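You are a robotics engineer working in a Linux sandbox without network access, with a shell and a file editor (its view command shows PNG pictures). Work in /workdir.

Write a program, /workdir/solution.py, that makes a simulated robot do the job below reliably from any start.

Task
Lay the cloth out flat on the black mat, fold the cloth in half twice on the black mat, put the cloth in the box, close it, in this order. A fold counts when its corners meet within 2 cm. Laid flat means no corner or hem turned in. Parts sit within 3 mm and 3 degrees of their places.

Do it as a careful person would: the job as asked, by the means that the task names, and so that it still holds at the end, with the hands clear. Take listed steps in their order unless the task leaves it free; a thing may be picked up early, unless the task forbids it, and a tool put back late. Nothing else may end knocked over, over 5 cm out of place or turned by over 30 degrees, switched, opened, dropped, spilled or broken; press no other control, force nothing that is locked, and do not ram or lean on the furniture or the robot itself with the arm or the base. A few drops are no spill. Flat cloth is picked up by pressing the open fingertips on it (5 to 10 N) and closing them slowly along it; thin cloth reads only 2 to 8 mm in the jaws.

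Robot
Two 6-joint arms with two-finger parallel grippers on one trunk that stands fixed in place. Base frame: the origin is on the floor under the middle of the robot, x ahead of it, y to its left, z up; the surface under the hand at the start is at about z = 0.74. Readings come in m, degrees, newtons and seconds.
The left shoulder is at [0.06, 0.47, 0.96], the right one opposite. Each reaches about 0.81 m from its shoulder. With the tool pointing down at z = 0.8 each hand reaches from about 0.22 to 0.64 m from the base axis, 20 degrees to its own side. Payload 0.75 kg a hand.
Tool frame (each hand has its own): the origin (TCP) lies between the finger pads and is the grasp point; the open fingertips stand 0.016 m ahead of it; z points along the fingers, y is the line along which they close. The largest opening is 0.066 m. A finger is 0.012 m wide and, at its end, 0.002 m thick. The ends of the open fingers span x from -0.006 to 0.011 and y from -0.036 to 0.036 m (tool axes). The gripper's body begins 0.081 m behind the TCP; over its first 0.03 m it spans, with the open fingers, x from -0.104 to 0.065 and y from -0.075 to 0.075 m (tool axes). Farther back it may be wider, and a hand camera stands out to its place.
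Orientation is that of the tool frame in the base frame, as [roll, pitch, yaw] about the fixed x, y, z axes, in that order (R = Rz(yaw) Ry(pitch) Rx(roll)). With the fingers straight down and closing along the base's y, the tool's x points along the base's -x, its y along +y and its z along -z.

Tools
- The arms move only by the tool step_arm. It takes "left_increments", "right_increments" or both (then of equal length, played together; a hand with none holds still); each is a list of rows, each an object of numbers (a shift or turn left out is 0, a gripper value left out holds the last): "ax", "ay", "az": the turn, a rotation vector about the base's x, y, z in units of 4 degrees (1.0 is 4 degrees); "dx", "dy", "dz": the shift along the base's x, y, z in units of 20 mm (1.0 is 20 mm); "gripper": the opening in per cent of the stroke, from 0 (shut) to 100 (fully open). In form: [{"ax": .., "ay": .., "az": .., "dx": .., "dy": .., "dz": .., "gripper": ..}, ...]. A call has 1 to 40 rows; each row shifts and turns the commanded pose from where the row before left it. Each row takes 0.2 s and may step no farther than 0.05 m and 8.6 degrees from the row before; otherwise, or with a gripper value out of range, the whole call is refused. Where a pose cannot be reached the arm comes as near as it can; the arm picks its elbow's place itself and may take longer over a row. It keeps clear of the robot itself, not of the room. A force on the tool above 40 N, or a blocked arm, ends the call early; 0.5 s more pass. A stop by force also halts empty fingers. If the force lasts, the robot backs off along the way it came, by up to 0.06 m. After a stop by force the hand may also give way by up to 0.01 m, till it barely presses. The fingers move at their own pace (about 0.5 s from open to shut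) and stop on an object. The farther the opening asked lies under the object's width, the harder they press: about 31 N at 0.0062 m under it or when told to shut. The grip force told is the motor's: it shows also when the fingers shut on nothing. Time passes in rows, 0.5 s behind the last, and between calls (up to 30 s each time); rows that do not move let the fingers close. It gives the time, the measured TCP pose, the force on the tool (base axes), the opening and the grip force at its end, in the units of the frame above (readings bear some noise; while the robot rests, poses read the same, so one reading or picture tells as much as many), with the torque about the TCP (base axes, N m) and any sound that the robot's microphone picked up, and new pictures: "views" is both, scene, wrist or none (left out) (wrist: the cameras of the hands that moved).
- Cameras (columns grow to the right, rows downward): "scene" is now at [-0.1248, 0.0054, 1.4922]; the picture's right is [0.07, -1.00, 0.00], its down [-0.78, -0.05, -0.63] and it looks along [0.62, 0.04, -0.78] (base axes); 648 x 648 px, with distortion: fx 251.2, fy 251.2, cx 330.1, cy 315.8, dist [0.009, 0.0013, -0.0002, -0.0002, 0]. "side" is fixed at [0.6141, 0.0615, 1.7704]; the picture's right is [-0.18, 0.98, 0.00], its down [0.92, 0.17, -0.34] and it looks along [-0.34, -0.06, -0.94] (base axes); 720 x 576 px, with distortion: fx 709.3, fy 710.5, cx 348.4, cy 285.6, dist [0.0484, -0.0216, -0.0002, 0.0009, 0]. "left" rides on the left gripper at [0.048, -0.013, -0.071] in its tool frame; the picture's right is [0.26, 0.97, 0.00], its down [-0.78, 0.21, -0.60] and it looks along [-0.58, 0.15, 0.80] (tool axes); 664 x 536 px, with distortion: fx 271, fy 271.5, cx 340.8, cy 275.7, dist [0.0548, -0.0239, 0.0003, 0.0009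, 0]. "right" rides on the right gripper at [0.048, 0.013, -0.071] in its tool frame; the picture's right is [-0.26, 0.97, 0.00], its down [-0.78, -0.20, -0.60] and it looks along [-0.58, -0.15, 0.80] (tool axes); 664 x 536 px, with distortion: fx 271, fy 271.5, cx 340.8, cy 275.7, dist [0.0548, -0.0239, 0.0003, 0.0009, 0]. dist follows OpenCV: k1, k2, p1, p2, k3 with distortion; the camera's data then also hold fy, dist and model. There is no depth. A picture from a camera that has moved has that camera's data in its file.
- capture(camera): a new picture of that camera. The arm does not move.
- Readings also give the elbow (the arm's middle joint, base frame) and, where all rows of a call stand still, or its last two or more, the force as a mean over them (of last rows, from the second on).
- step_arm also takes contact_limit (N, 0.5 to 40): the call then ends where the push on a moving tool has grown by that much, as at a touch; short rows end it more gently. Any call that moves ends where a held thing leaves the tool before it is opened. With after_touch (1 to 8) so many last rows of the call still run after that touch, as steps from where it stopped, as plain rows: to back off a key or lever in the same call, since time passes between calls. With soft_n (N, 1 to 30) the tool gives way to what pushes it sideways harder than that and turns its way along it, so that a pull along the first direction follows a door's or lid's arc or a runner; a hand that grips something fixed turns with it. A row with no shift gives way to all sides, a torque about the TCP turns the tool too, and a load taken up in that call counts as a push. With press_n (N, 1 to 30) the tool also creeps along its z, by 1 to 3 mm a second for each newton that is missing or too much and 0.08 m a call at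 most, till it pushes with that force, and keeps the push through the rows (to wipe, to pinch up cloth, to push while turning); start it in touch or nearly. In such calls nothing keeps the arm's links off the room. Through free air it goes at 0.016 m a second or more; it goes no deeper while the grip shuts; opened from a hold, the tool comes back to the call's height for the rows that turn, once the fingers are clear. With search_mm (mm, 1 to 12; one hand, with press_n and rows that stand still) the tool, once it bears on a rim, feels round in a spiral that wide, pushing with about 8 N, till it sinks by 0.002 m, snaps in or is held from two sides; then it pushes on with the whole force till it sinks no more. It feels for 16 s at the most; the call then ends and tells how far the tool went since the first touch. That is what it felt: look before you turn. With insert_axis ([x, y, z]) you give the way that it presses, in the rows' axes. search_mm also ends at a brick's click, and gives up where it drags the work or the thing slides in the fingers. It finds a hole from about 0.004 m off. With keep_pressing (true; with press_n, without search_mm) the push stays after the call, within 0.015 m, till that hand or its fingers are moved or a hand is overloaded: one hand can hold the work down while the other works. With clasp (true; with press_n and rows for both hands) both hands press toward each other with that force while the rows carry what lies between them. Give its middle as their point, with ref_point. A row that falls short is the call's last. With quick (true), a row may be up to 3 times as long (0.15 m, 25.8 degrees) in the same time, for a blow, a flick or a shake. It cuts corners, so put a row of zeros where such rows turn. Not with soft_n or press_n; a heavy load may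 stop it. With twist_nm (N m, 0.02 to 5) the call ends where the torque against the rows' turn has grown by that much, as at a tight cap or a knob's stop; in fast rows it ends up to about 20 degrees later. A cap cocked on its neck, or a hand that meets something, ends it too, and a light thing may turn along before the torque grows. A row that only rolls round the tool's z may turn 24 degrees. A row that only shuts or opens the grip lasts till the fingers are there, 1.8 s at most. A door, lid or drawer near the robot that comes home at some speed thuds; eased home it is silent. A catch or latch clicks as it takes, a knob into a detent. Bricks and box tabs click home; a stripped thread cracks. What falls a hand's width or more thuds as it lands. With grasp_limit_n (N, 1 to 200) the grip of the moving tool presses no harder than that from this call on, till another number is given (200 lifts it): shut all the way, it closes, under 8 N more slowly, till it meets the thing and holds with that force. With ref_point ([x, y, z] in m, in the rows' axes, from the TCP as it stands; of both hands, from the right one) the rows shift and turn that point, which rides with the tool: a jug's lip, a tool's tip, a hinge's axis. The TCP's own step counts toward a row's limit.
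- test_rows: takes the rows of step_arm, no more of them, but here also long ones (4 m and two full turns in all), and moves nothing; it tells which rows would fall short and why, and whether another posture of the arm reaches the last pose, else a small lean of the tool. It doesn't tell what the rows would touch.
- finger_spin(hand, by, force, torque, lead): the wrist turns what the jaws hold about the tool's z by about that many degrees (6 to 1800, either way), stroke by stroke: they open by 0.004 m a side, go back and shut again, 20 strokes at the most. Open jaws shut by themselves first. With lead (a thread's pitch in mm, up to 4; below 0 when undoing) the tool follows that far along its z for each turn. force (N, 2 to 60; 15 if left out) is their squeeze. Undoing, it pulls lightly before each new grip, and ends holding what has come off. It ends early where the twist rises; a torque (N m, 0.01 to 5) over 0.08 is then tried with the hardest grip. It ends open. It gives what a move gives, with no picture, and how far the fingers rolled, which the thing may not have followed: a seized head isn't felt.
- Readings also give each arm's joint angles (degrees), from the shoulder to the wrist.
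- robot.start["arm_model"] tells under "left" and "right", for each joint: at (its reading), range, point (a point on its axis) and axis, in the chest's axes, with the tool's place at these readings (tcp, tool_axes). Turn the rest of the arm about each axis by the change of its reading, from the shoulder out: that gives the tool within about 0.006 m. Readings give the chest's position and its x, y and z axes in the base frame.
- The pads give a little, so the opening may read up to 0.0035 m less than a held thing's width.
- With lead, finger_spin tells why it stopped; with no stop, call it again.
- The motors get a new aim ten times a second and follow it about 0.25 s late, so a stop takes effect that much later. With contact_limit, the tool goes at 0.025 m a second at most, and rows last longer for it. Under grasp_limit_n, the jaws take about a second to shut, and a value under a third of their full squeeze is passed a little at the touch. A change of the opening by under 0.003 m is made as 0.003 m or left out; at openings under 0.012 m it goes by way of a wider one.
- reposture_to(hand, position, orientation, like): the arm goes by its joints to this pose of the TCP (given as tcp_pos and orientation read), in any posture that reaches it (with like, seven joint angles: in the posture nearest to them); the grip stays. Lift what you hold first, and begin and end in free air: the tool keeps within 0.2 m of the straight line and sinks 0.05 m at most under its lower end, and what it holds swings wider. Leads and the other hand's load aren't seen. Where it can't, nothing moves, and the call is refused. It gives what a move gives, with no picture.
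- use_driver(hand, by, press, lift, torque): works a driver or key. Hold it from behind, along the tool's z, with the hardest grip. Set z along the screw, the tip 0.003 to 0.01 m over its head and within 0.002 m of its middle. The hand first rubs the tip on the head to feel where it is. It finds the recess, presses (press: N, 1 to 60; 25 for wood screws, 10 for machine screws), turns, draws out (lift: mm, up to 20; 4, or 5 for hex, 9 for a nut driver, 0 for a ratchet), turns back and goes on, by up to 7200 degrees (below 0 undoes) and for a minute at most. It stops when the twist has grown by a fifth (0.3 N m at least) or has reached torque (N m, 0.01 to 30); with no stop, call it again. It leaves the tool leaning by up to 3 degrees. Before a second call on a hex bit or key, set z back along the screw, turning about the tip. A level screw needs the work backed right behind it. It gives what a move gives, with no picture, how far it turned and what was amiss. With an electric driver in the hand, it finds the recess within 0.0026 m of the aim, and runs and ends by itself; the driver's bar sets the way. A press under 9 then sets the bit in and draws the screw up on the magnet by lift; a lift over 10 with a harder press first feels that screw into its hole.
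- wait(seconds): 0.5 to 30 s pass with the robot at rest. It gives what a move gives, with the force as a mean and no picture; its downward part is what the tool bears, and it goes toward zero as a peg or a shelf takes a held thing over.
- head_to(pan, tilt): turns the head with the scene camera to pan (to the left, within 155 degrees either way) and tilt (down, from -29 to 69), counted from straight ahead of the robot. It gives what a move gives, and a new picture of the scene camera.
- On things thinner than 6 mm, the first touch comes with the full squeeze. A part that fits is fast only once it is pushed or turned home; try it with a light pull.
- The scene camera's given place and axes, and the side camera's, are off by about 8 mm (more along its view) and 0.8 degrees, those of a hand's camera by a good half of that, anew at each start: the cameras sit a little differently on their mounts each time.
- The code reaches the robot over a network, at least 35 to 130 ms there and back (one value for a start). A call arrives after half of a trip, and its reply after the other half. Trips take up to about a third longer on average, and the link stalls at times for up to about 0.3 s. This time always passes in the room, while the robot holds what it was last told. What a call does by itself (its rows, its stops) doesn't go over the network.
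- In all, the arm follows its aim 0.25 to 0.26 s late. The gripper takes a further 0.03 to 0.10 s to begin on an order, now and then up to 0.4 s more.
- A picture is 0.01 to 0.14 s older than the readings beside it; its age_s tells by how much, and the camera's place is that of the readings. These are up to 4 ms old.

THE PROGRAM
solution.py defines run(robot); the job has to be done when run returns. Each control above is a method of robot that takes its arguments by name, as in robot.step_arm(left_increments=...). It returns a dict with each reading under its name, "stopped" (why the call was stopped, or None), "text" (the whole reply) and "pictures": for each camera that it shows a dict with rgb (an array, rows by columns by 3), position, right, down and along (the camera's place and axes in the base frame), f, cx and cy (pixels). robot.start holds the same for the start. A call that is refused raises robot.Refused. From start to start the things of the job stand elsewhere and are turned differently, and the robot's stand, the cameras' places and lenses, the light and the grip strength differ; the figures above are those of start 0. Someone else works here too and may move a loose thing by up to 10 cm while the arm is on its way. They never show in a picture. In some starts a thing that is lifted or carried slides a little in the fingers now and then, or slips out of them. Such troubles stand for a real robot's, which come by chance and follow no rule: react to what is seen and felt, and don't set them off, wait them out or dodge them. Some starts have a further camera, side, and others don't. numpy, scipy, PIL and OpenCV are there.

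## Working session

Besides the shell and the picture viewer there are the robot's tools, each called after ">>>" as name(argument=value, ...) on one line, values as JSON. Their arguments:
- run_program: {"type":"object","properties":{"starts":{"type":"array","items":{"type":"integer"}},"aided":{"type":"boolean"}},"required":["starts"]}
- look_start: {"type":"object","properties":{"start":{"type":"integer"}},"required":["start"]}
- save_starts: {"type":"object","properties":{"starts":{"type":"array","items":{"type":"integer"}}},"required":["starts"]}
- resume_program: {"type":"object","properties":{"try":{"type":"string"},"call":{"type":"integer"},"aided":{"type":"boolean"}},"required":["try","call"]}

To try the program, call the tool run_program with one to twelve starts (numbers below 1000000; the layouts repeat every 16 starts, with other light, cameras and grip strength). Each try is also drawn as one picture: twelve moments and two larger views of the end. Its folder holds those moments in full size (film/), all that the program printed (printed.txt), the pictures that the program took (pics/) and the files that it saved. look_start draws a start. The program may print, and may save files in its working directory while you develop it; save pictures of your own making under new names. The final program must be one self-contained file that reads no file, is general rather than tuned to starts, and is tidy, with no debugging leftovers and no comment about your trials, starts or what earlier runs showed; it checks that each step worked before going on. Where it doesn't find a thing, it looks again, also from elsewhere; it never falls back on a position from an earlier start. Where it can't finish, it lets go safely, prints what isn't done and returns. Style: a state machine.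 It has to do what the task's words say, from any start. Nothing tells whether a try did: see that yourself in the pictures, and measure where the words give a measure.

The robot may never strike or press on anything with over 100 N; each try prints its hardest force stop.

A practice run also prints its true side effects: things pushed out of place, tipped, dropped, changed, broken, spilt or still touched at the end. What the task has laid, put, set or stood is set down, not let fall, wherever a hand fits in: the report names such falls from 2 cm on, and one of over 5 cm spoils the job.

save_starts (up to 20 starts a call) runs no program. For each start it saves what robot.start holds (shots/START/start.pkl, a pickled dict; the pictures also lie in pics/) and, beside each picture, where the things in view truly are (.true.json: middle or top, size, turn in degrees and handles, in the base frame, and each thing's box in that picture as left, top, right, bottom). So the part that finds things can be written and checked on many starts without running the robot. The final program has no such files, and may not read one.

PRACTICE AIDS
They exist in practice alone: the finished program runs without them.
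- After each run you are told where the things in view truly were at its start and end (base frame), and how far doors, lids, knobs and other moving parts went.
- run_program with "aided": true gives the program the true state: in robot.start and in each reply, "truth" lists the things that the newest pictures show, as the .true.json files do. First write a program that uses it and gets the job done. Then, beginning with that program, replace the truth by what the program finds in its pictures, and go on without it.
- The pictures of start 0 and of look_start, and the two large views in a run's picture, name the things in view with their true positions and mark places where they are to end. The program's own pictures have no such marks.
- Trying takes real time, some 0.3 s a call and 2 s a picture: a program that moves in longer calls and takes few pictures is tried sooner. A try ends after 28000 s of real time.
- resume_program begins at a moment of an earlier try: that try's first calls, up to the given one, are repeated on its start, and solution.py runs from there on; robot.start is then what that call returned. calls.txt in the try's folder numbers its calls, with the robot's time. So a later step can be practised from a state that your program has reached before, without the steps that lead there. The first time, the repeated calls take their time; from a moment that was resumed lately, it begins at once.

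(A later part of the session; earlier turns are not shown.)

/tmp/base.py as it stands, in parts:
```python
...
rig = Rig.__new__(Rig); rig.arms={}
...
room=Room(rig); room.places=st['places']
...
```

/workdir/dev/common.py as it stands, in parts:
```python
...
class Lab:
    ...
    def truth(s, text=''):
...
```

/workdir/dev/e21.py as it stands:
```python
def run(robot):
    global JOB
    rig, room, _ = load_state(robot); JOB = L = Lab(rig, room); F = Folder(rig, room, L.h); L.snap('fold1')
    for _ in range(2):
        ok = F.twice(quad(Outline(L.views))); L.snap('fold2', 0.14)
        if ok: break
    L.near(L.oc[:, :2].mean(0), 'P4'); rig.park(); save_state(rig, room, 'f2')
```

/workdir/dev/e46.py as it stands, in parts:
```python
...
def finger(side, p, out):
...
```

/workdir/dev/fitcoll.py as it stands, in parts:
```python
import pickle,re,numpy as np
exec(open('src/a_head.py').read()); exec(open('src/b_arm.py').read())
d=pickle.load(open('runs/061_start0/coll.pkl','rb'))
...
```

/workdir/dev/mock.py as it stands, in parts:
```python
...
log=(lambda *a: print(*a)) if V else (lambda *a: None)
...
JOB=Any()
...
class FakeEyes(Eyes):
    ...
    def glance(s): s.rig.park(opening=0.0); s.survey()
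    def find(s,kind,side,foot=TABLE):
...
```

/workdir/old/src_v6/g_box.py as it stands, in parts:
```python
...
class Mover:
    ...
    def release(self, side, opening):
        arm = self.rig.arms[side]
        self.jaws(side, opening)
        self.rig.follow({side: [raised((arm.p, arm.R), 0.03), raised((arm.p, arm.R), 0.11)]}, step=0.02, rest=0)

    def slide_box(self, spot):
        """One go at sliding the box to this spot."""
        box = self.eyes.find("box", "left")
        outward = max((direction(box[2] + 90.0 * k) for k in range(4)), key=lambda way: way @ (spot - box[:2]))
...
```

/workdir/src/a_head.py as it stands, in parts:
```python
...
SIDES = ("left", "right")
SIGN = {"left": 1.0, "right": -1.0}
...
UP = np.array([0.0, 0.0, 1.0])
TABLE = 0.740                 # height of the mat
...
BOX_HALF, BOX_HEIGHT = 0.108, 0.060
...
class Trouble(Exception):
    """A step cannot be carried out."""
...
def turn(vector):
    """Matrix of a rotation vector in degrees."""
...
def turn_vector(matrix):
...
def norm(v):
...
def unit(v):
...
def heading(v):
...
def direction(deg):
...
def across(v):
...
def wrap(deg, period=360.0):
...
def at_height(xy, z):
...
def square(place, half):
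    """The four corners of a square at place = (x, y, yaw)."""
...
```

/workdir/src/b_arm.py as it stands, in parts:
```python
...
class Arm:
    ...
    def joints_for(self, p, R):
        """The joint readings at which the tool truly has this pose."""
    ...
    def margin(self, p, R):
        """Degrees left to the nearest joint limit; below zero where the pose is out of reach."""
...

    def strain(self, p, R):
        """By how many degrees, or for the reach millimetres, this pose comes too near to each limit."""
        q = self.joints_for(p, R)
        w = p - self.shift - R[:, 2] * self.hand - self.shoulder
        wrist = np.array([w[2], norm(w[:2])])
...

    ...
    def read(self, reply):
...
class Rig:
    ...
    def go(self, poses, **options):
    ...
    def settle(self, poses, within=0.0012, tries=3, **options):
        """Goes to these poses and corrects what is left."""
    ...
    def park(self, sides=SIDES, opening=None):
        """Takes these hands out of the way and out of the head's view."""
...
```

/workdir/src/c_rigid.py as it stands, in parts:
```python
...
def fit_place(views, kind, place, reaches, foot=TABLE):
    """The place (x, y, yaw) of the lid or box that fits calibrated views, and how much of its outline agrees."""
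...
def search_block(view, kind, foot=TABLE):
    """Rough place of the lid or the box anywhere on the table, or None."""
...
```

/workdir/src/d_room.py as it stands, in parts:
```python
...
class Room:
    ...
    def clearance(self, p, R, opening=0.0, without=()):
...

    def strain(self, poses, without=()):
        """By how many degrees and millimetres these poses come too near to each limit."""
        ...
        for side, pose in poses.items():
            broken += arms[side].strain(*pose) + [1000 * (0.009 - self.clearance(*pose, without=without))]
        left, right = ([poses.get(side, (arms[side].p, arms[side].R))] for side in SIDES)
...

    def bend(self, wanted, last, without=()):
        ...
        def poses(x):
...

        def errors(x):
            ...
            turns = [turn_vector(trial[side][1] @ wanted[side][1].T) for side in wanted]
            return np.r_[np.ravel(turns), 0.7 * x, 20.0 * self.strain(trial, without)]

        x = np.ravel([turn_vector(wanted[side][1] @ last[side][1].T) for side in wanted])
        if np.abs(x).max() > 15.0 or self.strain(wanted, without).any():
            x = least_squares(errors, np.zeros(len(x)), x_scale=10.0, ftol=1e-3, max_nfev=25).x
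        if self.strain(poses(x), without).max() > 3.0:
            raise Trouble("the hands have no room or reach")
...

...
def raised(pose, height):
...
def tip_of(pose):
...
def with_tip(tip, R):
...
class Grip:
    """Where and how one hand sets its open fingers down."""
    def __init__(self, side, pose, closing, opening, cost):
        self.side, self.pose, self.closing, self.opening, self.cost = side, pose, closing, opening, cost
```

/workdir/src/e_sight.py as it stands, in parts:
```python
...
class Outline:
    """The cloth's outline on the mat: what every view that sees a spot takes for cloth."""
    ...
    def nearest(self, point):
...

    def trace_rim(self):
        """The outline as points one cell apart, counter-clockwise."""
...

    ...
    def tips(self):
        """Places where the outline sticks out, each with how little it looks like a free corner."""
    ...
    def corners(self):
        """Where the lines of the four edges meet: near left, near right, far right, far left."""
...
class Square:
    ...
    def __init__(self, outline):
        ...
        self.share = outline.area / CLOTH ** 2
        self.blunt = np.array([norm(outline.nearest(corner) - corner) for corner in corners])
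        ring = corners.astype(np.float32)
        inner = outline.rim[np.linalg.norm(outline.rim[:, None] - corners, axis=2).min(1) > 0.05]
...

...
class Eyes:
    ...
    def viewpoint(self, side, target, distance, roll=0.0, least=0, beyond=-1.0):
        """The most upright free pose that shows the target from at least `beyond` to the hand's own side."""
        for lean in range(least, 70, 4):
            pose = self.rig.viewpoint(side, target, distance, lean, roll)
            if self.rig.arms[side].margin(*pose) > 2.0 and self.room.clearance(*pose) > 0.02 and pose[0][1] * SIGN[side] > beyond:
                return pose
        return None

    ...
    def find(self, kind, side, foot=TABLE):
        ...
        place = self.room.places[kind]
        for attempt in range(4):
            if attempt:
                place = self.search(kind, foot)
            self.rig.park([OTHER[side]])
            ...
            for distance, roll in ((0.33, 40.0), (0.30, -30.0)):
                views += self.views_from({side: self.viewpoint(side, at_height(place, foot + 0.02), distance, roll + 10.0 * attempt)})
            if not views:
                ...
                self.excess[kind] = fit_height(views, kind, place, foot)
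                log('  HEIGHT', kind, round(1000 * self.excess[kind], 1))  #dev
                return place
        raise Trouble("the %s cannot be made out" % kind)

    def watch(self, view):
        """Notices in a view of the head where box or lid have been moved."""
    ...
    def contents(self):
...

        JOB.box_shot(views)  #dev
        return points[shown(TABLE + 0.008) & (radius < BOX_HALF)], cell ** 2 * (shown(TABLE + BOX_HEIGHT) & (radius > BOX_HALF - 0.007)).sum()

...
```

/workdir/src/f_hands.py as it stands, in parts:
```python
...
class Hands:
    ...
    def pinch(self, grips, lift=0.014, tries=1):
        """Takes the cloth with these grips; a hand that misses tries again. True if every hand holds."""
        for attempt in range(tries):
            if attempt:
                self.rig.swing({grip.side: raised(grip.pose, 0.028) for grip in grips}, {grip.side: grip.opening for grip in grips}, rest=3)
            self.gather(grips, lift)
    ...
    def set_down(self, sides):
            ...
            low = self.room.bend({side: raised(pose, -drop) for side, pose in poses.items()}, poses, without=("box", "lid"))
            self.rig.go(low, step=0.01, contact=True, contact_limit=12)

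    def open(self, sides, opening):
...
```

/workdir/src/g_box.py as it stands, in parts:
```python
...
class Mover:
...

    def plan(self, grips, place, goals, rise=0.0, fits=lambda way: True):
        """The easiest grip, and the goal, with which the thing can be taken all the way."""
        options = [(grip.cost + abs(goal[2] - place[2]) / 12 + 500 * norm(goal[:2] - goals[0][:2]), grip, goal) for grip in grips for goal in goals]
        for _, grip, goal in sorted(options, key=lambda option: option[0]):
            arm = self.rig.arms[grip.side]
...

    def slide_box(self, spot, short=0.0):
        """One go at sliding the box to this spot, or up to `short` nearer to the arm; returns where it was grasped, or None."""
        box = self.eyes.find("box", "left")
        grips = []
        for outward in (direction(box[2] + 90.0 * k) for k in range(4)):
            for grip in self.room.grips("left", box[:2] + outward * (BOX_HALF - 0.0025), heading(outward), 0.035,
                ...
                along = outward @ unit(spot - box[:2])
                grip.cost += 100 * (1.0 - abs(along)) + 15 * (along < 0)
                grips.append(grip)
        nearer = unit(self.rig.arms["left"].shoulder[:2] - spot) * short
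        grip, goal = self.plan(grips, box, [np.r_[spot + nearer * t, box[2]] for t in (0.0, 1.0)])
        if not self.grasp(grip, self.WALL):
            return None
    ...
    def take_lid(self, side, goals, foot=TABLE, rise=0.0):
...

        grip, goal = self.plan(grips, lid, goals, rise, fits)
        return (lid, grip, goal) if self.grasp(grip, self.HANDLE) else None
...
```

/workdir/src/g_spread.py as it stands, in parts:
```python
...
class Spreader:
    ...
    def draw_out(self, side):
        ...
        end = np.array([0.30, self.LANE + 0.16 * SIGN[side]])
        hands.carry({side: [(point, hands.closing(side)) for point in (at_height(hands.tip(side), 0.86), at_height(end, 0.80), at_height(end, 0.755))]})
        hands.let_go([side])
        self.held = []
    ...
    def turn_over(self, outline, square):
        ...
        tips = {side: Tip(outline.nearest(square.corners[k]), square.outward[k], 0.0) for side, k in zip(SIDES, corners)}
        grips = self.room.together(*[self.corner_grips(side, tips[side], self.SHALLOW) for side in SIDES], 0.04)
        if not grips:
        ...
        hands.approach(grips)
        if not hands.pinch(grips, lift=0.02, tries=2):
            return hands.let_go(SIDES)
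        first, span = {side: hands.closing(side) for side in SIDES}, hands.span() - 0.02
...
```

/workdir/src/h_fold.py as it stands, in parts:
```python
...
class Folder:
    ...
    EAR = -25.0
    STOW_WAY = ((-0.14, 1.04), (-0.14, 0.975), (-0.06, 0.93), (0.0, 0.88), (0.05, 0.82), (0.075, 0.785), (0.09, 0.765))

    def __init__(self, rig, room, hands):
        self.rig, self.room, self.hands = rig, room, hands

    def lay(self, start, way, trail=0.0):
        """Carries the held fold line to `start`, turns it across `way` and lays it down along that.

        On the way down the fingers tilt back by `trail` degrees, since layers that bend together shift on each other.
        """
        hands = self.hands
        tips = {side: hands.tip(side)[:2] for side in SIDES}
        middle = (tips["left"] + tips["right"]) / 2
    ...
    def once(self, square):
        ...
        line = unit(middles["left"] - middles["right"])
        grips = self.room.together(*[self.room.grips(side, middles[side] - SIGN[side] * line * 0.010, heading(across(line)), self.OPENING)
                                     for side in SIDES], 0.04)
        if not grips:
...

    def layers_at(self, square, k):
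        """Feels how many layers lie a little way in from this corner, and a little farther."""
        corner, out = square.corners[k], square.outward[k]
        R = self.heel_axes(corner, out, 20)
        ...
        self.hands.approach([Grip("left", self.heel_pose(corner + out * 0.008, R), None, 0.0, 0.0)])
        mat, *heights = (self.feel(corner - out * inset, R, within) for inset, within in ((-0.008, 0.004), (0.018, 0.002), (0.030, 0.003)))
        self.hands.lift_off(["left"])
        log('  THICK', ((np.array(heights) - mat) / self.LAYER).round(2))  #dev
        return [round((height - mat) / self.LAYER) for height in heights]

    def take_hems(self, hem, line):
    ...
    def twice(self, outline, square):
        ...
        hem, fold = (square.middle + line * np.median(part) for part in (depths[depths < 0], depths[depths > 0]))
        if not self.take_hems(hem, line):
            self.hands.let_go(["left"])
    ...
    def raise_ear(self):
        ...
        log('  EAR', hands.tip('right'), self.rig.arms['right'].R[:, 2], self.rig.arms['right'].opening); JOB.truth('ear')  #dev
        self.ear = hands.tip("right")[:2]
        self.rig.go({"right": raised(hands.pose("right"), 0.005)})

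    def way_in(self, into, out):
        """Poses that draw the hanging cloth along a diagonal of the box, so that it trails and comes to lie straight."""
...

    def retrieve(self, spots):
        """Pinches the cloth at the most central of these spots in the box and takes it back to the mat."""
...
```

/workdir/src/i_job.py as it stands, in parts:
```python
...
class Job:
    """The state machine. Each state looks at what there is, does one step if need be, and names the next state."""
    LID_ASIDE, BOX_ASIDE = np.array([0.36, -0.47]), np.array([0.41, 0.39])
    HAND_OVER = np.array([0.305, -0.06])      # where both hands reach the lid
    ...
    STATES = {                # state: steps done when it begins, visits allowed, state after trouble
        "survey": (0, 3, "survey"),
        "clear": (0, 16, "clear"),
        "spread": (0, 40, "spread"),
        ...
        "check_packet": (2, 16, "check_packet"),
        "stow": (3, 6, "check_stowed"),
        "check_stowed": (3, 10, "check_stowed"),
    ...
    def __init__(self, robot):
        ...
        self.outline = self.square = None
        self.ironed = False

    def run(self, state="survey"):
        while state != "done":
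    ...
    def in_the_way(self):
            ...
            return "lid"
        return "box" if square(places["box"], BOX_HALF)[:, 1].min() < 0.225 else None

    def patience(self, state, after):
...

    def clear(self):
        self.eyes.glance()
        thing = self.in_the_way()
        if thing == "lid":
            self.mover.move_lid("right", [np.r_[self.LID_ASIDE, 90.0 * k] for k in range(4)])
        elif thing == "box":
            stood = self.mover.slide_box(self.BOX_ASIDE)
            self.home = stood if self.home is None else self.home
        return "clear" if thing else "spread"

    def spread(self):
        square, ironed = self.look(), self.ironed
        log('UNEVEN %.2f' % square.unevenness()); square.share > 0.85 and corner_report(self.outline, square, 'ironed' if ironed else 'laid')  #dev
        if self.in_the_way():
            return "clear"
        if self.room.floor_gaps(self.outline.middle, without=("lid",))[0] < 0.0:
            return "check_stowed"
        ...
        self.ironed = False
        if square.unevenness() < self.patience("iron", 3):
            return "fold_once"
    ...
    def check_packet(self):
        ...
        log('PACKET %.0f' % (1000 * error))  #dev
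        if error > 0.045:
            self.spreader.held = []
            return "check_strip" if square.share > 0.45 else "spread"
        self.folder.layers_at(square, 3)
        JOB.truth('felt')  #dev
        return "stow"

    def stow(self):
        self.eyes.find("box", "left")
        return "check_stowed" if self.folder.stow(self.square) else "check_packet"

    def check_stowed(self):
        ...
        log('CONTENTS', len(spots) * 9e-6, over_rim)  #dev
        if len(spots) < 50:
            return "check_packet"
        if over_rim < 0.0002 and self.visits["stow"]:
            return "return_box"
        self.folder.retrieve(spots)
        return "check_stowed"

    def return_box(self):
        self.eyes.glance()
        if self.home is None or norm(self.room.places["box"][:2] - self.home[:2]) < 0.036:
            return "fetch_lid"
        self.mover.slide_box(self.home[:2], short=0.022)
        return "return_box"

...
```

```bash
cd /workdir && python3 - <<'EOF'
import re
def sub(f, a, b, n=1):
    p='src/'+f; s=open(p).read(); assert s.count(a)>=1, (f,a); assert n==0 or s.count(a)==n, (f,a,s.count(a)); open(p,'w').write(s.replace(a,b))
# wrist roll unwrapped
sub('b_arm.py','''    def strain(self, p, R):
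        """By how many degrees, or for the reach millimetres, this pose comes too near to each limit."""
        q = self.joints_for(p, R)
''','''    def strain(self, p, R, roll):
        """By how many degrees, or for the reach millimetres, this pose comes too near to each limit, coming from this wrist roll."""
        q = self.joints_for(p, R)
        q[5] = roll + wrap(q[5] - roll)
''')
sub('d_room.py','''    def strain(self, poses, without=()):''','''    def strain(self, poses, rolls, without=()):''')
sub('d_room.py','arms[side].strain(*pose) +','arms[side].strain(*pose, rolls[side]) +')
sub('d_room.py','self.strain(trial, without)]','self.strain(trial, rolls, without)]')
sub('d_room.py','''        x = np.ravel([turn_vector(wanted[side][1] @ last[side][1].T) for side in wanted])
        if np.abs(x).max() > 15.0 or self.strain(wanted, without).any():''','''        rolls = {side: self.rig.arms[side].joints_for(*last[side])[5] for side in wanted}
        x = np.ravel([turn_vector(wanted[side][1] @ last[side][1].T) for side in wanted])
        if np.abs(x).max() > 15.0 or self.strain(wanted, rolls, without).any():''')
sub('d_room.py','if self.strain(poses(x), without).max() > 3.0:','if self.strain(poses(x), rolls, without).max() > 3.0:')
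# chamfer
sub('e_sight.py','''        self.blunt = np.array([norm(outline.nearest(corner) - corner) for corner in corners])
''','''        self.blunt = np.array([outline.bluntness(corner, out) for corner, out in zip(corners, self.outward)])
''')
sub('e_sight.py','''    def trace_rim(self):''','''    def bluntness(self, corner, outward):
        """By how much the outline falls short of this corner; a flat end, as a turned-in tip leaves it, counts for more."""
        short = norm(self.nearest(corner) - corner)
        ends = [self.rim[np.argmax(self.rim @ direction(heading(outward) + angle))] for angle in (-24.0, 24.0)]
        return max(short, 1.1 * math.sqrt(short * min(0.03, norm(ends[0] - ends[1]))))

    def trace_rim(self):''')
sub('e_sight.py','''        for lean in range(least, 70, 4):
            pose = self.rig.viewpoint(side, target, distance, lean, roll)
            if self.rig.arms[side].margin(*pose) > 2.0 and self.room.clearance(*pose) > 0.02 and pose[0][1] * SIGN[side] > beyond:
                return pose
''','''        arm = self.rig.arms[side]
        for lean in (*range(least, 70, 4), *range(least - 4, -30, -4)):
            pose = self.rig.viewpoint(side, target, distance, lean, roll)
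            free = arm.margin(*pose) > 2.0 and norm((pose[0] - arm.shoulder)[:2]) > 0.2 and self.room.clearance(*pose) > 0.02
            if free and pose[0][1] * SIGN[side] > beyond:
                return pose
''')
sub('e_sight.py','''        for attempt in range(4):
            if attempt:
                place = self.search(kind, foot)''','''        for attempt in range(6):
            if attempt in (2, 4):
                place = self.search(kind, foot)''')
sub('e_sight.py','roll + 10.0 * attempt)','roll + 7.0 * attempt)')
sub('e_sight.py','''                log('  HEIGHT', kind, round(1000 * self.excess[kind], 1))  #dev
                return place
''','''                log('  HEIGHT', kind, round(1000 * self.excess[kind], 1))  #dev
                return place
            guesses = [guess for guess in [place] + [search_block(view, kind, foot) for view in views] if guess is not None]
            place = max((fit_place(views, kind, guess, (40, 16, 7, 4), foot) for guess in guesses), key=lambda fit: fit[1])[0]
''')
# pinch retries
sub('f_hands.py','''        """Takes the cloth with these grips; a hand that misses tries again. True if every hand holds."""
        for attempt in range(tries):
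            if attempt:
''','''        """Takes the cloth with these grips; a hand that misses tries again, resting more on one finger. True if every hand holds."""
        for attempt, roll in enumerate((0.0, 1.5, -3.0)[:tries]):
            if attempt:
                grips = [grip.rolled(roll) for grip in grips]
''')
sub('d_room.py','''        self.side, self.pose, self.closing, self.opening, self.cost = side, pose, closing, opening, cost
''','''        self.side, self.pose, self.closing, self.opening, self.cost = side, pose, closing, opening, cost

    def rolled(self, deg):
        """The same grip with one fingertip a little lower than the other."""
        R = turn(unit(np.cross(self.pose[1][:, 1], UP)) * deg) @ self.pose[1]
        return Grip(self.side, with_tip(tip_of(self.pose), R), self.closing, self.opening, self.cost)
''')
sub('f_hands.py','''            self.rig.go(low, step=0.01, contact=True, contact_limit=12)
''','''            for _ in range(2):
                if self.rig.go(low, step=0.01, contact=True, contact_limit=22):
                    break
''')
sub('g_spread.py','''self.corner_grips(side, tips[side], self.SHALLOW) for side in SIDES], 0.04)''','''self.corner_grips(side, tips[side], self.DEEP if self.missed else self.SHALLOW) for side in SIDES], 0.04)''')
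sub('g_spread.py','''        if not hands.pinch(grips, lift=0.02, tries=2):
            return hands.let_go(SIDES)''','''        self.missed = not hands.pinch(grips, lift=0.02, tries=3)
        if self.missed:
            return hands.let_go(SIDES)''')
sub('g_spread.py','''        hands.carry({side: [(point, hands.closing(side)) for point in (at_height(hands.tip(side), 0.86), at_height(end, 0.80), at_height(end, 0.755))]})
''','''        height = max(0.86, hands.tip(side)[2])
        way = (at_height(hands.tip(side), height), at_height(end, height - 0.06), at_height(end, 0.755))
        hands.carry({side: [(point, hands.closing(side)) for point in way]})
''')
# box
sub('g_box.py','''    def slide_box(self, spot, short=0.0):
        """One go at sliding the box to this spot, or up to `short` nearer to the arm; returns where it was grasped, or None."""
        box = self.eyes.find("box", "left")
        grips = []
''','''    def slide_box(self, place, leeway, short=0.0):
        """One go at sliding the box to this place, give or take `leeway` degrees, or up to `short` nearer to the arm.

        Returns where it was grasped, or None.
        """
        box, spot = self.eyes.find("box", "left"), place[:2]
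        twist = wrap(place[2] - box[2], 90.0)
        twist -= np.clip(twist, -leeway, leeway)
        grips = []
''')
sub('g_box.py','''                grip.cost += 100 * (1.0 - abs(along)) + 15 * (along < 0)''','''                grip.cost += min(1.0, norm(spot - box[:2]) / 0.06) * (100 * (1.0 - abs(along)) + 15 * (along < 0))''')
sub('g_box.py','''        grip, goal = self.plan(grips, box, [np.r_[spot + nearer * t, box[2]] for t in (0.0, 1.0)])
''','''        grip, goal = self.plan(grips, box, [np.r_[spot + nearer * t, box[2] + twist * share] for t in (0.0, 1.0) for share in (1.0, 0.5, 0.0)], 0.0, 2.0)
''')
sub('g_box.py','''    def plan(self, grips, place, goals, rise=0.0, fits=lambda way: True):
        """The easiest grip, and the goal, with which the thing can be taken all the way."""
        options = [(grip.cost + abs(goal[2] - place[2]) / 12 + 500 * norm(goal[:2] - goals[0][:2]), grip, goal) for grip in grips for goal in goals]
''','''    def plan(self, grips, place, goals, rise, strict=0.0, fits=lambda way: True):
        """The easiest grip, and the goal, with which the thing can be taken all the way; `strict` weighs the first goal's yaw."""
        options = [(grip.cost + abs(goal[2] - place[2]) / 12 + 500 * norm(goal[:2] - goals[0][:2]) + strict * abs(goal[2] - goals[0][2]), grip, goal)
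                   for grip in grips for goal in goals]
''')
sub('g_box.py','self.plan(grips, lid, goals, rise, fits)','self.plan(grips, lid, goals, rise, fits=fits)')
# folding
s=open('src/h_fold.py').read()
a=s.index('    def way_in('); b=s.index('    def retrieve(')
s=s[:a]+'''    def take_apex(self, square, k):
        """The left hand takes the corner where both folds cross: by its ear, else with a pinch. True if it holds it."""
        hands, corner = self.hands, square.corners[k]
        spine, inward = (unit(square.corners[(k + way) % 4] - corner) for way in (-1, 1))
        log('  EAROFF', ((self.ear - corner) @ np.c_[spine, inward] * 1000).round())  #dev
        self.rig.park(["right"])
        for along in (0.013, 0.019):
            for grip in self.room.grips("left", corner + inward * 0.015 + spine * along, heading(inward), 0.036, height=TABLE + 0.005)[:1]:
                grip.pose = with_tip(tip_of(grip.pose), turn(at_height(spine, 0.0) * -10.0) @ grip.pose[1])
                hands.approach([grip])
                self.rig.settle({"left": grip.pose}, step=0.008)
                hands.shut(["left"], 0.0)
                hands.keep_going({"left": [raised(hands.pose("left"), 0.012)]}, step=0.01)
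                log('  TAKEN', self.rig.arms['left'].opening)  #dev
                if hands.holds("left"):
                    return True
                hands.let_go(["left"])
        grips = self.room.grips("left", corner - square.outward[k] * 0.017, heading(across(square.outward[k])), 0.056)[:1]
        if not grips:
            raise Trouble("the folded cloth is out of reach")
        hands.approach(grips)
        return hands.pinch(grips, tries=2)

    def stow(self, square):
        """Swings the folded cloth round on the mat and draws it over the rim into the box; False if it was lost on the way.

        It trails behind the corner where both folds cross, so that its layers stay on each other.
        """
        hands, box, k = self.hands, self.room.places["box"], self.apex(square)
        if self.take_apex(square, k):
            out, first = heading(square.outward[k]), hands.closing("left")
            self.tail = hands.tip("left")[:2] - direction(out) * self.TAIL
            into = self.WAY_IN + wrap(box[2] + 45.0 - self.WAY_IN, 90.0)
            swing = wrap(heading(box[:2] - direction(into) * 0.10 - self.tail) - out)
            turning = [(at_height(self.tail + direction(out + swing * t) * reach, z), first + swing * t) for t, reach, z in self.SWING]
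            bend = wrap(into - out - swing)
            entering = [(at_height(box[:2] + direction(into) * gone - across(direction(into)) * wide * bend / 40.0, z), first + swing + bend * t)
                        for gone, wide, z, t in self.ENTRY]
            for way in (turning, entering):
                if hands.holds("left"):
                    hands.carry({"left": way}, 0.014, without=("inside",))
                    JOB.truth('way %s' % self.rig.arms['left'].opening); JOB.box_side('way')  #dev
        held = hands.holds("left")
        hands.let_go(["left"], 0.024)
        return held

'''+s[b:]
s=s.replace('''    STOW_WAY = ((-0.14, 1.04), (-0.14, 0.975), (-0.06, 0.93), (0.0, 0.88), (0.05, 0.82), (0.075, 0.785), (0.09, 0.765))
''','''    TAIL = 0.17               # from the held corner to the point about which the folded cloth swings
    SWING = ((0.0, 0.165, 0.785), (0.08, 0.163, 0.80), (0.26, 0.168, 0.80), (0.45, 0.173, 0.80),
             (0.63, 0.172, 0.82), (0.82, 0.168, 0.84), (1.0, 0.172, 0.84))      # share of the swing, reach and height
    WAY_IN = 115.0            # heading of the box's diagonal along which the cloth is drawn in
    ENTRY = ((-0.094, -0.02, 0.835, 0.0), (-0.03, 0.008, 0.83, 0.1), (0.044, 0.012, 0.825, 0.5),
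             (0.095, 0.0, 0.81, 0.9), (0.091, 0.0, 0.765, 1.0))                 # along that diagonal, beside it, height and share of the turn
''')
s=s.replace('''        self.rig, self.room, self.hands = rig, room, hands

''','''        self.rig, self.room, self.hands = rig, room, hands
        self.tail = None          # a point near the four free corners of the folded cloth
        self.ear = np.zeros(2)  #dev

    def apex(self, square):
        """Which corner of the folded cloth is the one where both folds cross."""
        return (int(np.linalg.norm(square.corners - self.tail, axis=1).argmin()) + 2) % 4

''',1)
s=s.replace('''        self.ear = hands.tip("right")[:2]
''','''        self.ear = hands.tip("right")[:2]  #dev
''')
s=s.replace('''        if not self.take_hems(hem, line):''','''        self.tail = np.array([0.45, 0.08])
        if not self.take_hems(hem, line):''')
s=s.replace('''    def layers_at(self, square, k):
        """Feels how many layers lie a little way in from this corner, and a little farther."""
        corner, out''','''    def layers_at(self, square, k):
        """Feels how many layers lie a little way in from this corner."""
        corner, out''')
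s=s.replace('''        mat, *heights = (self.feel(corner - out * inset, R, within) for inset, within in ((-0.008, 0.004), (0.018, 0.002), (0.030, 0.003)))
        self.hands.lift_off(["left"])
        log('  THICK', ((np.array(heights) - mat) / self.LAYER).round(2))  #dev
        return [round((height - mat) / self.LAYER) for height in heights]
''','''        mat, top = (self.feel(corner - out * inset, R, within) for inset, within in ((-0.008, 0.004), (0.018, 0.002)))
        self.hands.lift_off(["left"])
        log('  THICK %.2f' % ((top - mat) / self.LAYER))  #dev
        return (top - mat) / self.LAYER
''')
s=s.replace("heading(across(line)), self.OPENING)\n                                     for side","heading(across(line)), 0.046)\n                                     for side")
open('src/h_fold.py','w').write(s)
# job
sub('i_job.py','''    LID_ASIDE, BOX_ASIDE = np.array([0.36, -0.47]), np.array([0.41, 0.39])''','''    LID_ASIDE, BOX_ASIDE = np.array([0.36, -0.47]), np.array([0.41, 0.39, Folder.WAY_IN - 45.0])''')
sub('i_job.py','''"survey": (0, 3, "survey")''','''"survey": (0, 6, "survey")''')
sub('i_job.py','''"clear": (0, 16, "clear")''','''"clear": (0, 24, "clear")''')
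sub('i_job.py','''"stow": (3, 6, "check_stowed")''','''"stow": (3, 10, "check_stowed")''')
sub('i_job.py','''        self.ironed = False

    def run''','''        self.ironed = self.stowed = False

    def run''')
sub('i_job.py','''        return "box" if square(places["box"], BOX_HALF)[:, 1].min() < 0.225 else None
''','''        return "box" if square(places["box"], BOX_HALF)[:, 1].min() < 0.215 or not self.box_at(self.BOX_ASIDE, 0.03, 14.0) else None

    def box_at(self, place, within, degrees):
        box = self.room.places["box"]
        return norm(box[:2] - place[:2]) < within and abs(wrap(box[2] - place[2], 90.0)) < degrees

    def slide_aside(self):
        stood = self.mover.slide_box(self.BOX_ASIDE, 7.0)
        self.home = stood if self.home is None else self.home
''')
sub('i_job.py','''    def clear(self):
        self.eyes.glance()
''','''    def clear(self):
        if self.visits["clear"] % 8 == 0:
            return "survey"
        self.eyes.glance()
''')
sub('i_job.py','''            stood = self.mover.slide_box(self.BOX_ASIDE)
            self.home = stood if self.home is None else self.home
        return''','''            self.slide_aside()
        return''')
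sub('i_job.py','''    def spread(self):
        square, ironed''','''    def spread(self):
        self.rig.park(opening=0.0)
        for side in filter(self.hands.holds, SIDES):
            self.spreader.draw_out(side)
        self.stowed = False
        square, ironed''')
sub('i_job.py','self.patience("iron", 3)','self.patience("iron", 4)')
sub('i_job.py','''        if error > 0.045:
            self.spreader.held = []
            return "check_strip" if square.share > 0.45 else "spread"
        self.folder.layers_at(square, 3)
        JOB.truth('felt')  #dev
        return "stow"

    def stow(self):
        self.eyes.find("box", "left")
        return "check_stowed" if self.folder.stow(self.square) else "check_packet"
''','''        if error < 0.024 and self.folder.layers_at(square, (self.folder.apex(square) + 2) % 4) > 1.9:
            return "stow"
        self.spreader.held = []
        return "check_strip" if square.share > 0.45 else "spread"

    def stow(self):
        self.eyes.find("box", "left")
        if not self.box_at(self.BOX_ASIDE, 0.035, 16.0):
            self.slide_aside()
            return "check_packet"
        self.stowed = True
        self.folder.stow(self.square)
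        return "check_stowed"
''')
sub('i_job.py','''        if len(spots) < 50:
            return "check_packet"
        if over_rim < 0.0002 and self.visits["stow"]:
            return "return_box"
        self.folder.retrieve(spots)
''','''        if len(spots) < 50:
            return "check_packet" if self.stowed else "spread"
        if over_rim < 0.0002 and self.stowed:
            return "return_box"
        self.stowed = False
        self.folder.retrieve(spots)
''')
sub('i_job.py','''        if self.home is None or norm(self.room.places["box"][:2] - self.home[:2]) < 0.036:
            return "fetch_lid"
        self.mover.slide_box(self.home[:2], short=0.022)
''','''        if self.home is None or self.box_at(self.home, 0.036, 12.0):
            return "fetch_lid"
        self.mover.slide_box(self.home, 3.0, short=0.022)
''')
sub('e_sight.py','''        JOB.box_shot(views)  #dev
''','''        JOB.box_shot(views); o_ = Outline(views, 0.006); o_.area > 0.003 and log('INBOX %.0f' % (1000 * Square(o_).packet_error()))  #dev
''')
EOF
sed -i 's/; False if it was lost on the way\././; /^        held = hands.holds("left")$/d; /^        return held$/d' src/h_fold.py
cat dev/base.py dev/mkm.sh dev/common.py | head -150; cat dev/mock.py
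```

```text
def setup(robot, resume=False):
    global JOB, rig, room, L, E, H, S, M, F, EXTRA
    if resume: rig, room, EXTRA = load_state(robot)
    else: rig = Rig(robot); room = Room(rig)
    JOB = L = Lab(rig, room)
    E = Eyes(rig, room); H = Hands(rig, room); S = Spreader(rig, room, E, H); M = Mover(rig, room, E); F = Folder(rig, room, H)

def clear():
    for _ in range(5):
        if square(room.places['lid'], BOX_HALF)[:, 1].max() < -0.30: break
        M.move_lid('right', [np.array([0.36, -0.47, 90.0 * k]) for k in range(4)]); rig.park(); E.watch(rig.look('scene'))
    for _ in range(4):
        if square(room.places['box'], BOX_HALF)[:, 1].min() > 0.225: break
        M.slide_box(np.array([0.41, 0.39])); rig.park(); E.watch(rig.look('scene'))
    log('CLEARED', room.places, L.get('box lid'), L.get('cloth box'))

import traceback
def guard(f, *a):
    try: return f(*a)
    except Trouble as e:
        log('TROUBLE', f.__name__, e); H.let_go(SIDES)

def look(text):
    L.text = text; o = E.cloth(); sq = Square(o); return o, sq

def spread4(text):
    oc = L.oc; k = np.argsort(oc[:, 2]); m = oc[:, :2].mean(0)
    log('RESULT', text, 'max %.0f' % (1000 * max(norm(a - b) for a in oc for b in oc)), ' '.join('c%d(%.0f,%.0f,%.0f)' % (i, *(1000 * (oc[i, :2] - m)), 1000 * (oc[i, 2] - TABLE)) for i in range(4)), 'top', L.t and L.t['top_z'], 'open', L.t and L.t['lies_open'])
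#!/bin/bash
# mkm.sh "RUN:TAG RUN:TAG" files...
cd /workdir; list=$1; shift
python3 - <<P
import base64,pickle,re
S={}
for it in "$list".split():
    run,tag=it.split(':'); b=open('runs/%s/%s.pkl'%(run,tag),'rb').read(); t=pickle.loads(b)['t']; S[it]=(t,base64.b64encode(b).decode())
    print(it,[l.split()[0] for l in open('runs/%s/calls.txt'%run) if re.search(r'\b%s\b'%re.escape('%.1f'%t),l[:60])])
open('dev/_state.py','w').write('STATES=%r\n'%S)
P
dev/mk.sh dev/_state.py "$@"

def save_state(rig, room, tag='state', extra=None):
    arms = {}
    for s, a in rig.arms.items():
        d = dict(a.__dict__); d['lens'] = {k: v for k, v in a.lens.items() if k != 'rgb'}; arms[s] = d
    pickle.dump(dict(arms=arms, scene=rig.scene_error, places=room.places, extra=extra, t=rig.reply['time']), open(tag + '.pkl', 'wb'))
    log('SAVED', tag, 'time', rig.reply['time'])

def load_state(robot):
    import base64
    global WHICH
    WHICH = min(STATES, key=lambda k: abs(STATES[k][0] - robot.start['time'])); log('STATE', WHICH, robot.start['time'])
    st = pickle.loads(base64.b64decode(STATES[WHICH][1]))
    rig = Rig.__new__(Rig); rig.robot = robot; rig.arms = {}; rig.scene_error = st['scene']; rig.stopped = ''
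    for s, d in st['arms'].items():
        a = Arm.__new__(Arm); a.__dict__.update(d); rig.arms[s] = a
    rig.take(robot.wait(seconds=0.5))
    for a in rig.arms.values(): a.rebase()
    room = Room(rig); room.places = st['places']
    return rig, room, st['extra']

def topview(view, centre, half=0.06, px=400, z=0.742):
    g = np.stack(np.meshgrid(np.linspace(half, -half, px), np.linspace(half, -half, px), indexing='ij'), -1).reshape(-1, 2) + np.asarray(centre)[:2]
    v, seen = sample(view, view.rgb, np.c_[g, np.full(len(g), z)])
    return (v * seen[:, None]).reshape(px, px, 3)[..., ::-1].astype(np.uint8).copy()

SHOTS = []
def shot(im, text=''):
    im = im.copy(); cv2.putText(im, text, (4, 18), 0, 0.6, (0, 0, 255), 2); SHOTS.append(im); builtins.print(text, file=open('shots.txt', 'a')); cv2.imwrite('shot%02d.png' % len(SHOTS), im)
def mosaic(views,c,half=0.21,px=420,z=0.743):
    g=np.stack(np.meshgrid(np.linspace(half,-half,px),np.linspace(half,-half,px),indexing='ij'),-1).reshape(-1,2)+c
    P=np.c_[g,np.full(len(g),z)]; best=np.full(len(g),1e9); out=np.zeros((len(g),3))
    for v in views:
        im=balanced(v); val,seen=sample(v,im,P); gain=2.9/np.median(im[yellowness(v)>0.3][:,0]) if (yellowness(v)>0.3).sum()>50 else 1
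        cost=np.linalg.norm(P[:,:2]-v.C[:2],axis=1)+(5 if v.name=='scene' else 0); cost[~seen]=1e9
        k=cost<best; out[k]=val[k]*gain; best[k]=cost[k]
    return np.clip(out*72,0,255).reshape(px,px,3)[...,::-1].astype(np.uint8).copy(), lambda p:(int((half-(p[1]-c[1]))/(2*half)*px),int((half-(p[0]-c[0]))/(2*half)*px))

class Lab:
    def __init__(s, rig, room):
        s.rig, s.room = rig, room; s.n = 0; s.t = None; s.oc = np.zeros((4, 3)); s.text = ''
        s.aided = 'truth' in rig.robot.start
    def get(s, name):
        if not s.aided: return None
        for cam in ('side', 'scene'):
            try: t = thing(s.rig.robot.capture(camera=cam), name)
            except s.rig.robot.Refused: continue
            if t: return t
    def truth(s, text=''):
        t = s.t = s.get('cloth')
        if not t: return
        s.oc = oc = np.array(t['own_corners'])
        log('TRUTH', text, 't=%.0f' % s.rig.reply['time'], 'open', t['lies_open'], 'top', t['top_z'], 'sides', [round(1000 * norm(oc[i] - oc[i - 1])) for i in range(4)], 'max', round(1000 * max(norm(a - b) for a in oc for b in oc)), t['own_corners'])
        return oc
    def dump(s, views, tag='snap', **more):
        s.n += 1
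        pickle.dump(dict(views=[{k: v for k, v in w.__dict__.items() if k not in ('relative', 'yellow')} for w in views], truth=s.t, places=s.room.places, text=s.text, **more), open('%s%02d.pkl' % (tag, s.n), 'wb'))
    def record(s, o):
        s.truth('look %d %s' % (s.n + 1, s.text)); s.dump(o.views)
        lo, hi = o.points.min(0), o.points.max(0)
        im, s.px = mosaic(o.views, (lo + hi) / 2, max(0.14, (hi - lo).max() / 2 + 0.03), 480)
        if s.t:
            for i, p in enumerate(s.oc): cv2.circle(im, s.px(p), 2, (0, 0, 255), -1); cv2.putText(im, str(i), (s.px(p)[0] + 4 + 9 * (i % 2), s.px(p)[1] + 12 * (i // 2)), 0, 0.45, (255, 255, 255), 1)
        shot(im, '%d %s %.2f' % (s.n, s.text, s.t['lies_open'] if s.t else -1)); s.last = len(SHOTS)
    def mark(s, points, colour=(0, 255, 0)):
        im = SHOTS[s.last - 1]
        for p in points: cv2.circle(im, s.px(p), 9, colour, 2)
        cv2.imwrite('shot%02d.png' % s.last, im)
    def label(s, p):
        d = np.linalg.norm(s.oc[:, :2] - p, axis=1); return 'c%d/%dmm' % (d.argmin(), 1000 * d.min())
    def chosen(s, tips, grips):
        log('CHOSEN', [(k, s.label(t.point), round(t.doubt, 1)) for k, t in tips.items()], [(round(g.closing), round(lean_of(g.pose)), round(g.cost)) for g in grips]); s.mark([t.point for t in tips.values()])
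    def hung(s, span):
        log('SPAN', round(span, 3), [s.rig.arms[k].opening for k in SIDES])
    def side_shot(s, text):
        shot(s.rig.look('scene').rgb[130:430, 190:490, ::-1].repeat(2, 0).repeat(2, 1), text)
    def close_up(s, side, text):
        a = s.rig.arms[side]; v = s.rig.look(side); u = v.project(tip_of((a.p, a.R)))[0].astype(int)
        shot(cv2.resize(v.rgb[u[1] - 150:u[1] + 150, u[0] - 150:u[0] + 150, ::-1], None, fx=1.6, fy=1.6), text)

def _tips(s, text, routes):
    s.truth(text + ' ' + str({k: tip_of(s.rig.arms[k].pose_at(s.rig.arms[k].q)).round(4).tolist() for k in routes}))
    for k in routes: s.close_up(k, text)
Lab.tips = _tips
def _wide(s, side, text):
    v = s.rig.look(side); shot(v.rgb[100:400, 190:490, ::-1][::-1, ::-1].repeat(2, 0).repeat(2, 1), text)
def _box_shot(s, views):
    s.text = 'box'; s.truth('box'); s.dump(views); shot(mosaic(views, s.room.places['box'][:2], 0.16, 480, 0.75)[0], 'box')
def _enter(s, job, state):
    s.text = state; log('== %s %d t=%.0f' % (state, job.visits[state], s.rig.reply['time']))
    if state in ('fold_once', 'fold_twice', 'stow', 'return_box') or state == 'spread' and job.visits[state] == 1:
        save_state(s.rig, s.room, '%s%d' % (state, job.visits[state]), dict(home=job.home, held=job.spreader.held))
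    if s.rig.reply['time'] > s.limit and state == 'spread': raise SystemExit
Lab.wide, Lab.box_shot, Lab.enter, Lab.limit = _wide, _box_shot, _enter, 1e9
def corner_report(o, sq, text):
    if not JOB.t: return
    rows = []
    for k in range(4):
        i = int(np.linalg.norm(JOB.oc[:, :2] - sq.corners[k], axis=1).argmin()); d = sq.corners[k] - JOB.oc[i, :2]
        rows.append('k%d=c%d in%.0f lat%.0f z%.0f b%.0f' % (k, i, 1000 * d @ sq.outward[k], 1000 * d @ across(sq.outward[k]), 1000 * (JOB.oc[i, 2] - TABLE), 1000 * sq.blunt[k]))
    log('CORNERS', text, ' | '.join(rows))
    ims = [mosaic(o.views, p - u * 0.025, 0.05, 240)[0] for p, u in zip(sq.corners, sq.outward)]
    shot(np.vstack([np.hstack([ims[3], ims[2]]), np.hstack([ims[0], ims[1]])]), text)
def _box_side(s, text):
    shot(s.rig.look('scene').rgb[170:410, 80:320, ::-1].repeat(2, 0).repeat(2, 1), text)
Lab.box_side = _box_side
"""Kinematic smoke test of the state machine on the saved layouts."""
import sys,json,traceback
exec(open('/workdir/dev/off.py').read())
V=len(sys.argv)>2
log=(lambda *a: print(*a)) if V else (lambda *a: None)
def trace_call(*a): pass
def corner_report(*a): pass
class Any:
    def __getattr__(s,n): return lambda *a,**k: None
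    def enter(s,job,state): SEQ.append(state); W.state=state; log('==',state)
JOB=Any()
class Fake:
    class Refused(Exception): pass
    def __init__(s,n):
        s.start=pickle.load(open('/workdir/shots/%d/start.pkl'%n,'rb')); s.arms={k:Arm(k,s.start) for k in SIDES}
        s.cmd={k:a.forward(a.aim) for k,a in s.arms.items()}; s.open={k:0.066 for k in SIDES}; s.t=0; s.grip={}; s.held={}
        t=json.load(open(sorted(glob.glob('/workdir/shots/%d/pics/*scene.true.json'%n))[0])); t=t if isinstance(t,list) else t['things']
        s.places={k:np.r_[x['centre'][:2],x['yaw']] for x in t for k,nm in(('lid','box lid'),('box','cloth box')) if x['name']==nm}
        s.foot=TABLE; s.stage=0; s.pose={}
    def step_arm(s,**kw):
        r={'stopped':None,'text':''}
        for k in SIDES:
            rows=kw.get(k+'_increments',[]); assert len(rows)<=40; s.t+=0.1*len(rows)+0.3; a=s.arms[k]; g=None
            p,R=s.cmd[k]
            for row in rows:
                d=np.array([row.get(x,0) for x in('dx','dy','dz')])*0.02; w=np.array([row.get(x,0) for x in('ax','ay','az')])*4
                assert norm(d)<=0.05 and norm(w)<=8.6
                p,R=p+d,turn(w)@R; g=row.get('gripper',g)
            s.cmd[k]=p,R; q=a.inverse(p,R); q=q+a.sag(q)-(a.BAND+a.LOADED*np.abs(a.sag(q)))*JOBJ.rig.arms[k].slack
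            if a.margin(p,R)<-1.5 and rows: print('   margin',k,W.state,a.margin(p,R))
            p,R=a.forward(q); tip=tip_of((p,R)); floor=TABLE+0.002+0.0012*(W.state=='fold_twice' and tip[0]>0.316)
            if tip[2]<floor: p=p+UP*(floor-tip[2])
            if g is not None:
                g=g*STROKE/100
                if abs(g-0.026)<1e-6 and norm(tip[:2]-s.places['lid'][:2])<0.012: s.held[k]=('lid',s.places['lid'].copy(),p,R,s.foot)
                elif g>0.02: s.held.pop(k,None); s.open[k]=g
                elif k not in s.held:
                    l,b=s.places['lid'],s.places['box']; s.open[k]=g
                    if norm(tip[:2]-l[:2])<0.012 and tip[2]<s.foot+0.04: s.held[k]=('lid',l.copy(),p,R,s.foot); s.open[k]=0.0175
                    elif abs(norm(tip[:2]-b[:2])-0.1055)<0.008 and 0.77<tip[2]<0.80: s.held[k]=('box',b.copy(),p,R,0); s.open[k]=0.0028
                    elif tip[2]<0.75 and g==0: s.held[k]=None; s.open[k]=0.003
            if s.held.get(k):
                kind,pl,p0,R0,f=s.held[k]; Z=R@R0.T; c=p+Z@(at_height(pl,p0[2])-p0); s.places[kind]=np.r_[c[:2],pl[2]+heading(Z[:,0])]
                if kind=='lid': s.foot=f+p[2]-p0[2]
            r[k+'_tcp_pos']=p; r[k+'_orientation']=Rotation.from_matrix(R).as_euler('xyz',degrees=True); r[k+'_opening']=s.open[k]; r[k+'_wrist_force']=[0,0,0]
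        r['time']=s.t; return r
def rect(c,h,yaw):
    o=Outline.__new__(Outline); cells=np.indices(o.SHAPE).reshape(2,-1).T; d=(o.ORIGIN+cells*o.CELL-c)@rot_z(yaw)[:2,:2]
    o.mask=(np.abs(d)<h).all(1).reshape(o.SHAPE); o.area=o.mask.sum()*o.CELL**2; o.points=o.ORIGIN+np.argwhere(o.mask)*o.CELL; o.middle=o.points.mean(0); o.rim=o.trace_rim(); return o
class FakeEyes(Eyes):
    def survey(s): s.room.places={k:v.copy() for k,v in W.places.items()}
    def glance(s): s.rig.park(opening=0.0); s.survey()
    def find(s,kind,side,foot=TABLE):
        s.rig.park([OTHER[side]]); n=0
        for d,r in ((0.33,40.0),(0.30,-30.0)):
            v=s.viewpoint(side,at_height(W.places[kind],foot+0.02),d,r)
            if v: s.rig.swing({side:v}); n+=1
        if n<2: print('   views',kind,side,n)
        s.excess[kind]=0.0 if kind=='box' or SEQ.count('check_closed')!=1 else 0.005; s.room.places[kind]=W.places[kind].copy(); return W.places[kind].copy()
    def lid_on_box(s): s.glance(); return W.foot>0.77
    def contents(s):
        b=W.places['box']; n=sum(s.viewpoint('left',at_height(b,TABLE+0.03),0.42,r) is not None for r in (40,-40))
        if n<2: print('   contents views',n)
        return b[:2]+np.mgrid[-0.05:0.05:0.003,-0.05:0.05:0.003].reshape(2,-1).T, 0.001*(SEQ.count('check_stowed')==1)
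    def cloth(s):
        s.glance(); y=rnd.normal(0,3)
        if W.state=='spread' and SEQ.count('spread')==3:
            o=rect([0.42,0],[0.1575,0.1575],y); c=o.corners()[n%4]; o.mask&=(np.linalg.norm(o.ORIGIN+np.indices(o.SHAPE).transpose(1,2,0)*o.CELL-c,axis=2)>0.02); o.rim=o.trace_rim(); return o
        if W.state=='spread': return rect([0.42,0],[0.1,0.13],20) if SEQ.count('spread')<2 else rect([0.42,0],[0.1575,0.1575],y)
        if W.state=='check_strip': return rect([0.394,-0.043],[0.079,0.1575],y)
        return rect([0.38,0.0],[0.079,0.079],y)
for n in eval(sys.argv[1]):
    W=Fake(n); SEQ=[]; rnd=np.random.default_rng(n); home=W.places['box'].copy(); JOBJ=job=Job(W)
    job.eyes=job.mover.eyes=job.spreader.eyes=FakeEyes(job.rig,job.room)
    print('start',n)
    try: job.run()
    except Exception: traceback.print_exc()
    print('   t=%.0f'%W.t,'box off %.0f'%(1000*norm(W.places['box'][:2]-home[:2])),{k:v for k,v in job.visits.items() if v>1})
```

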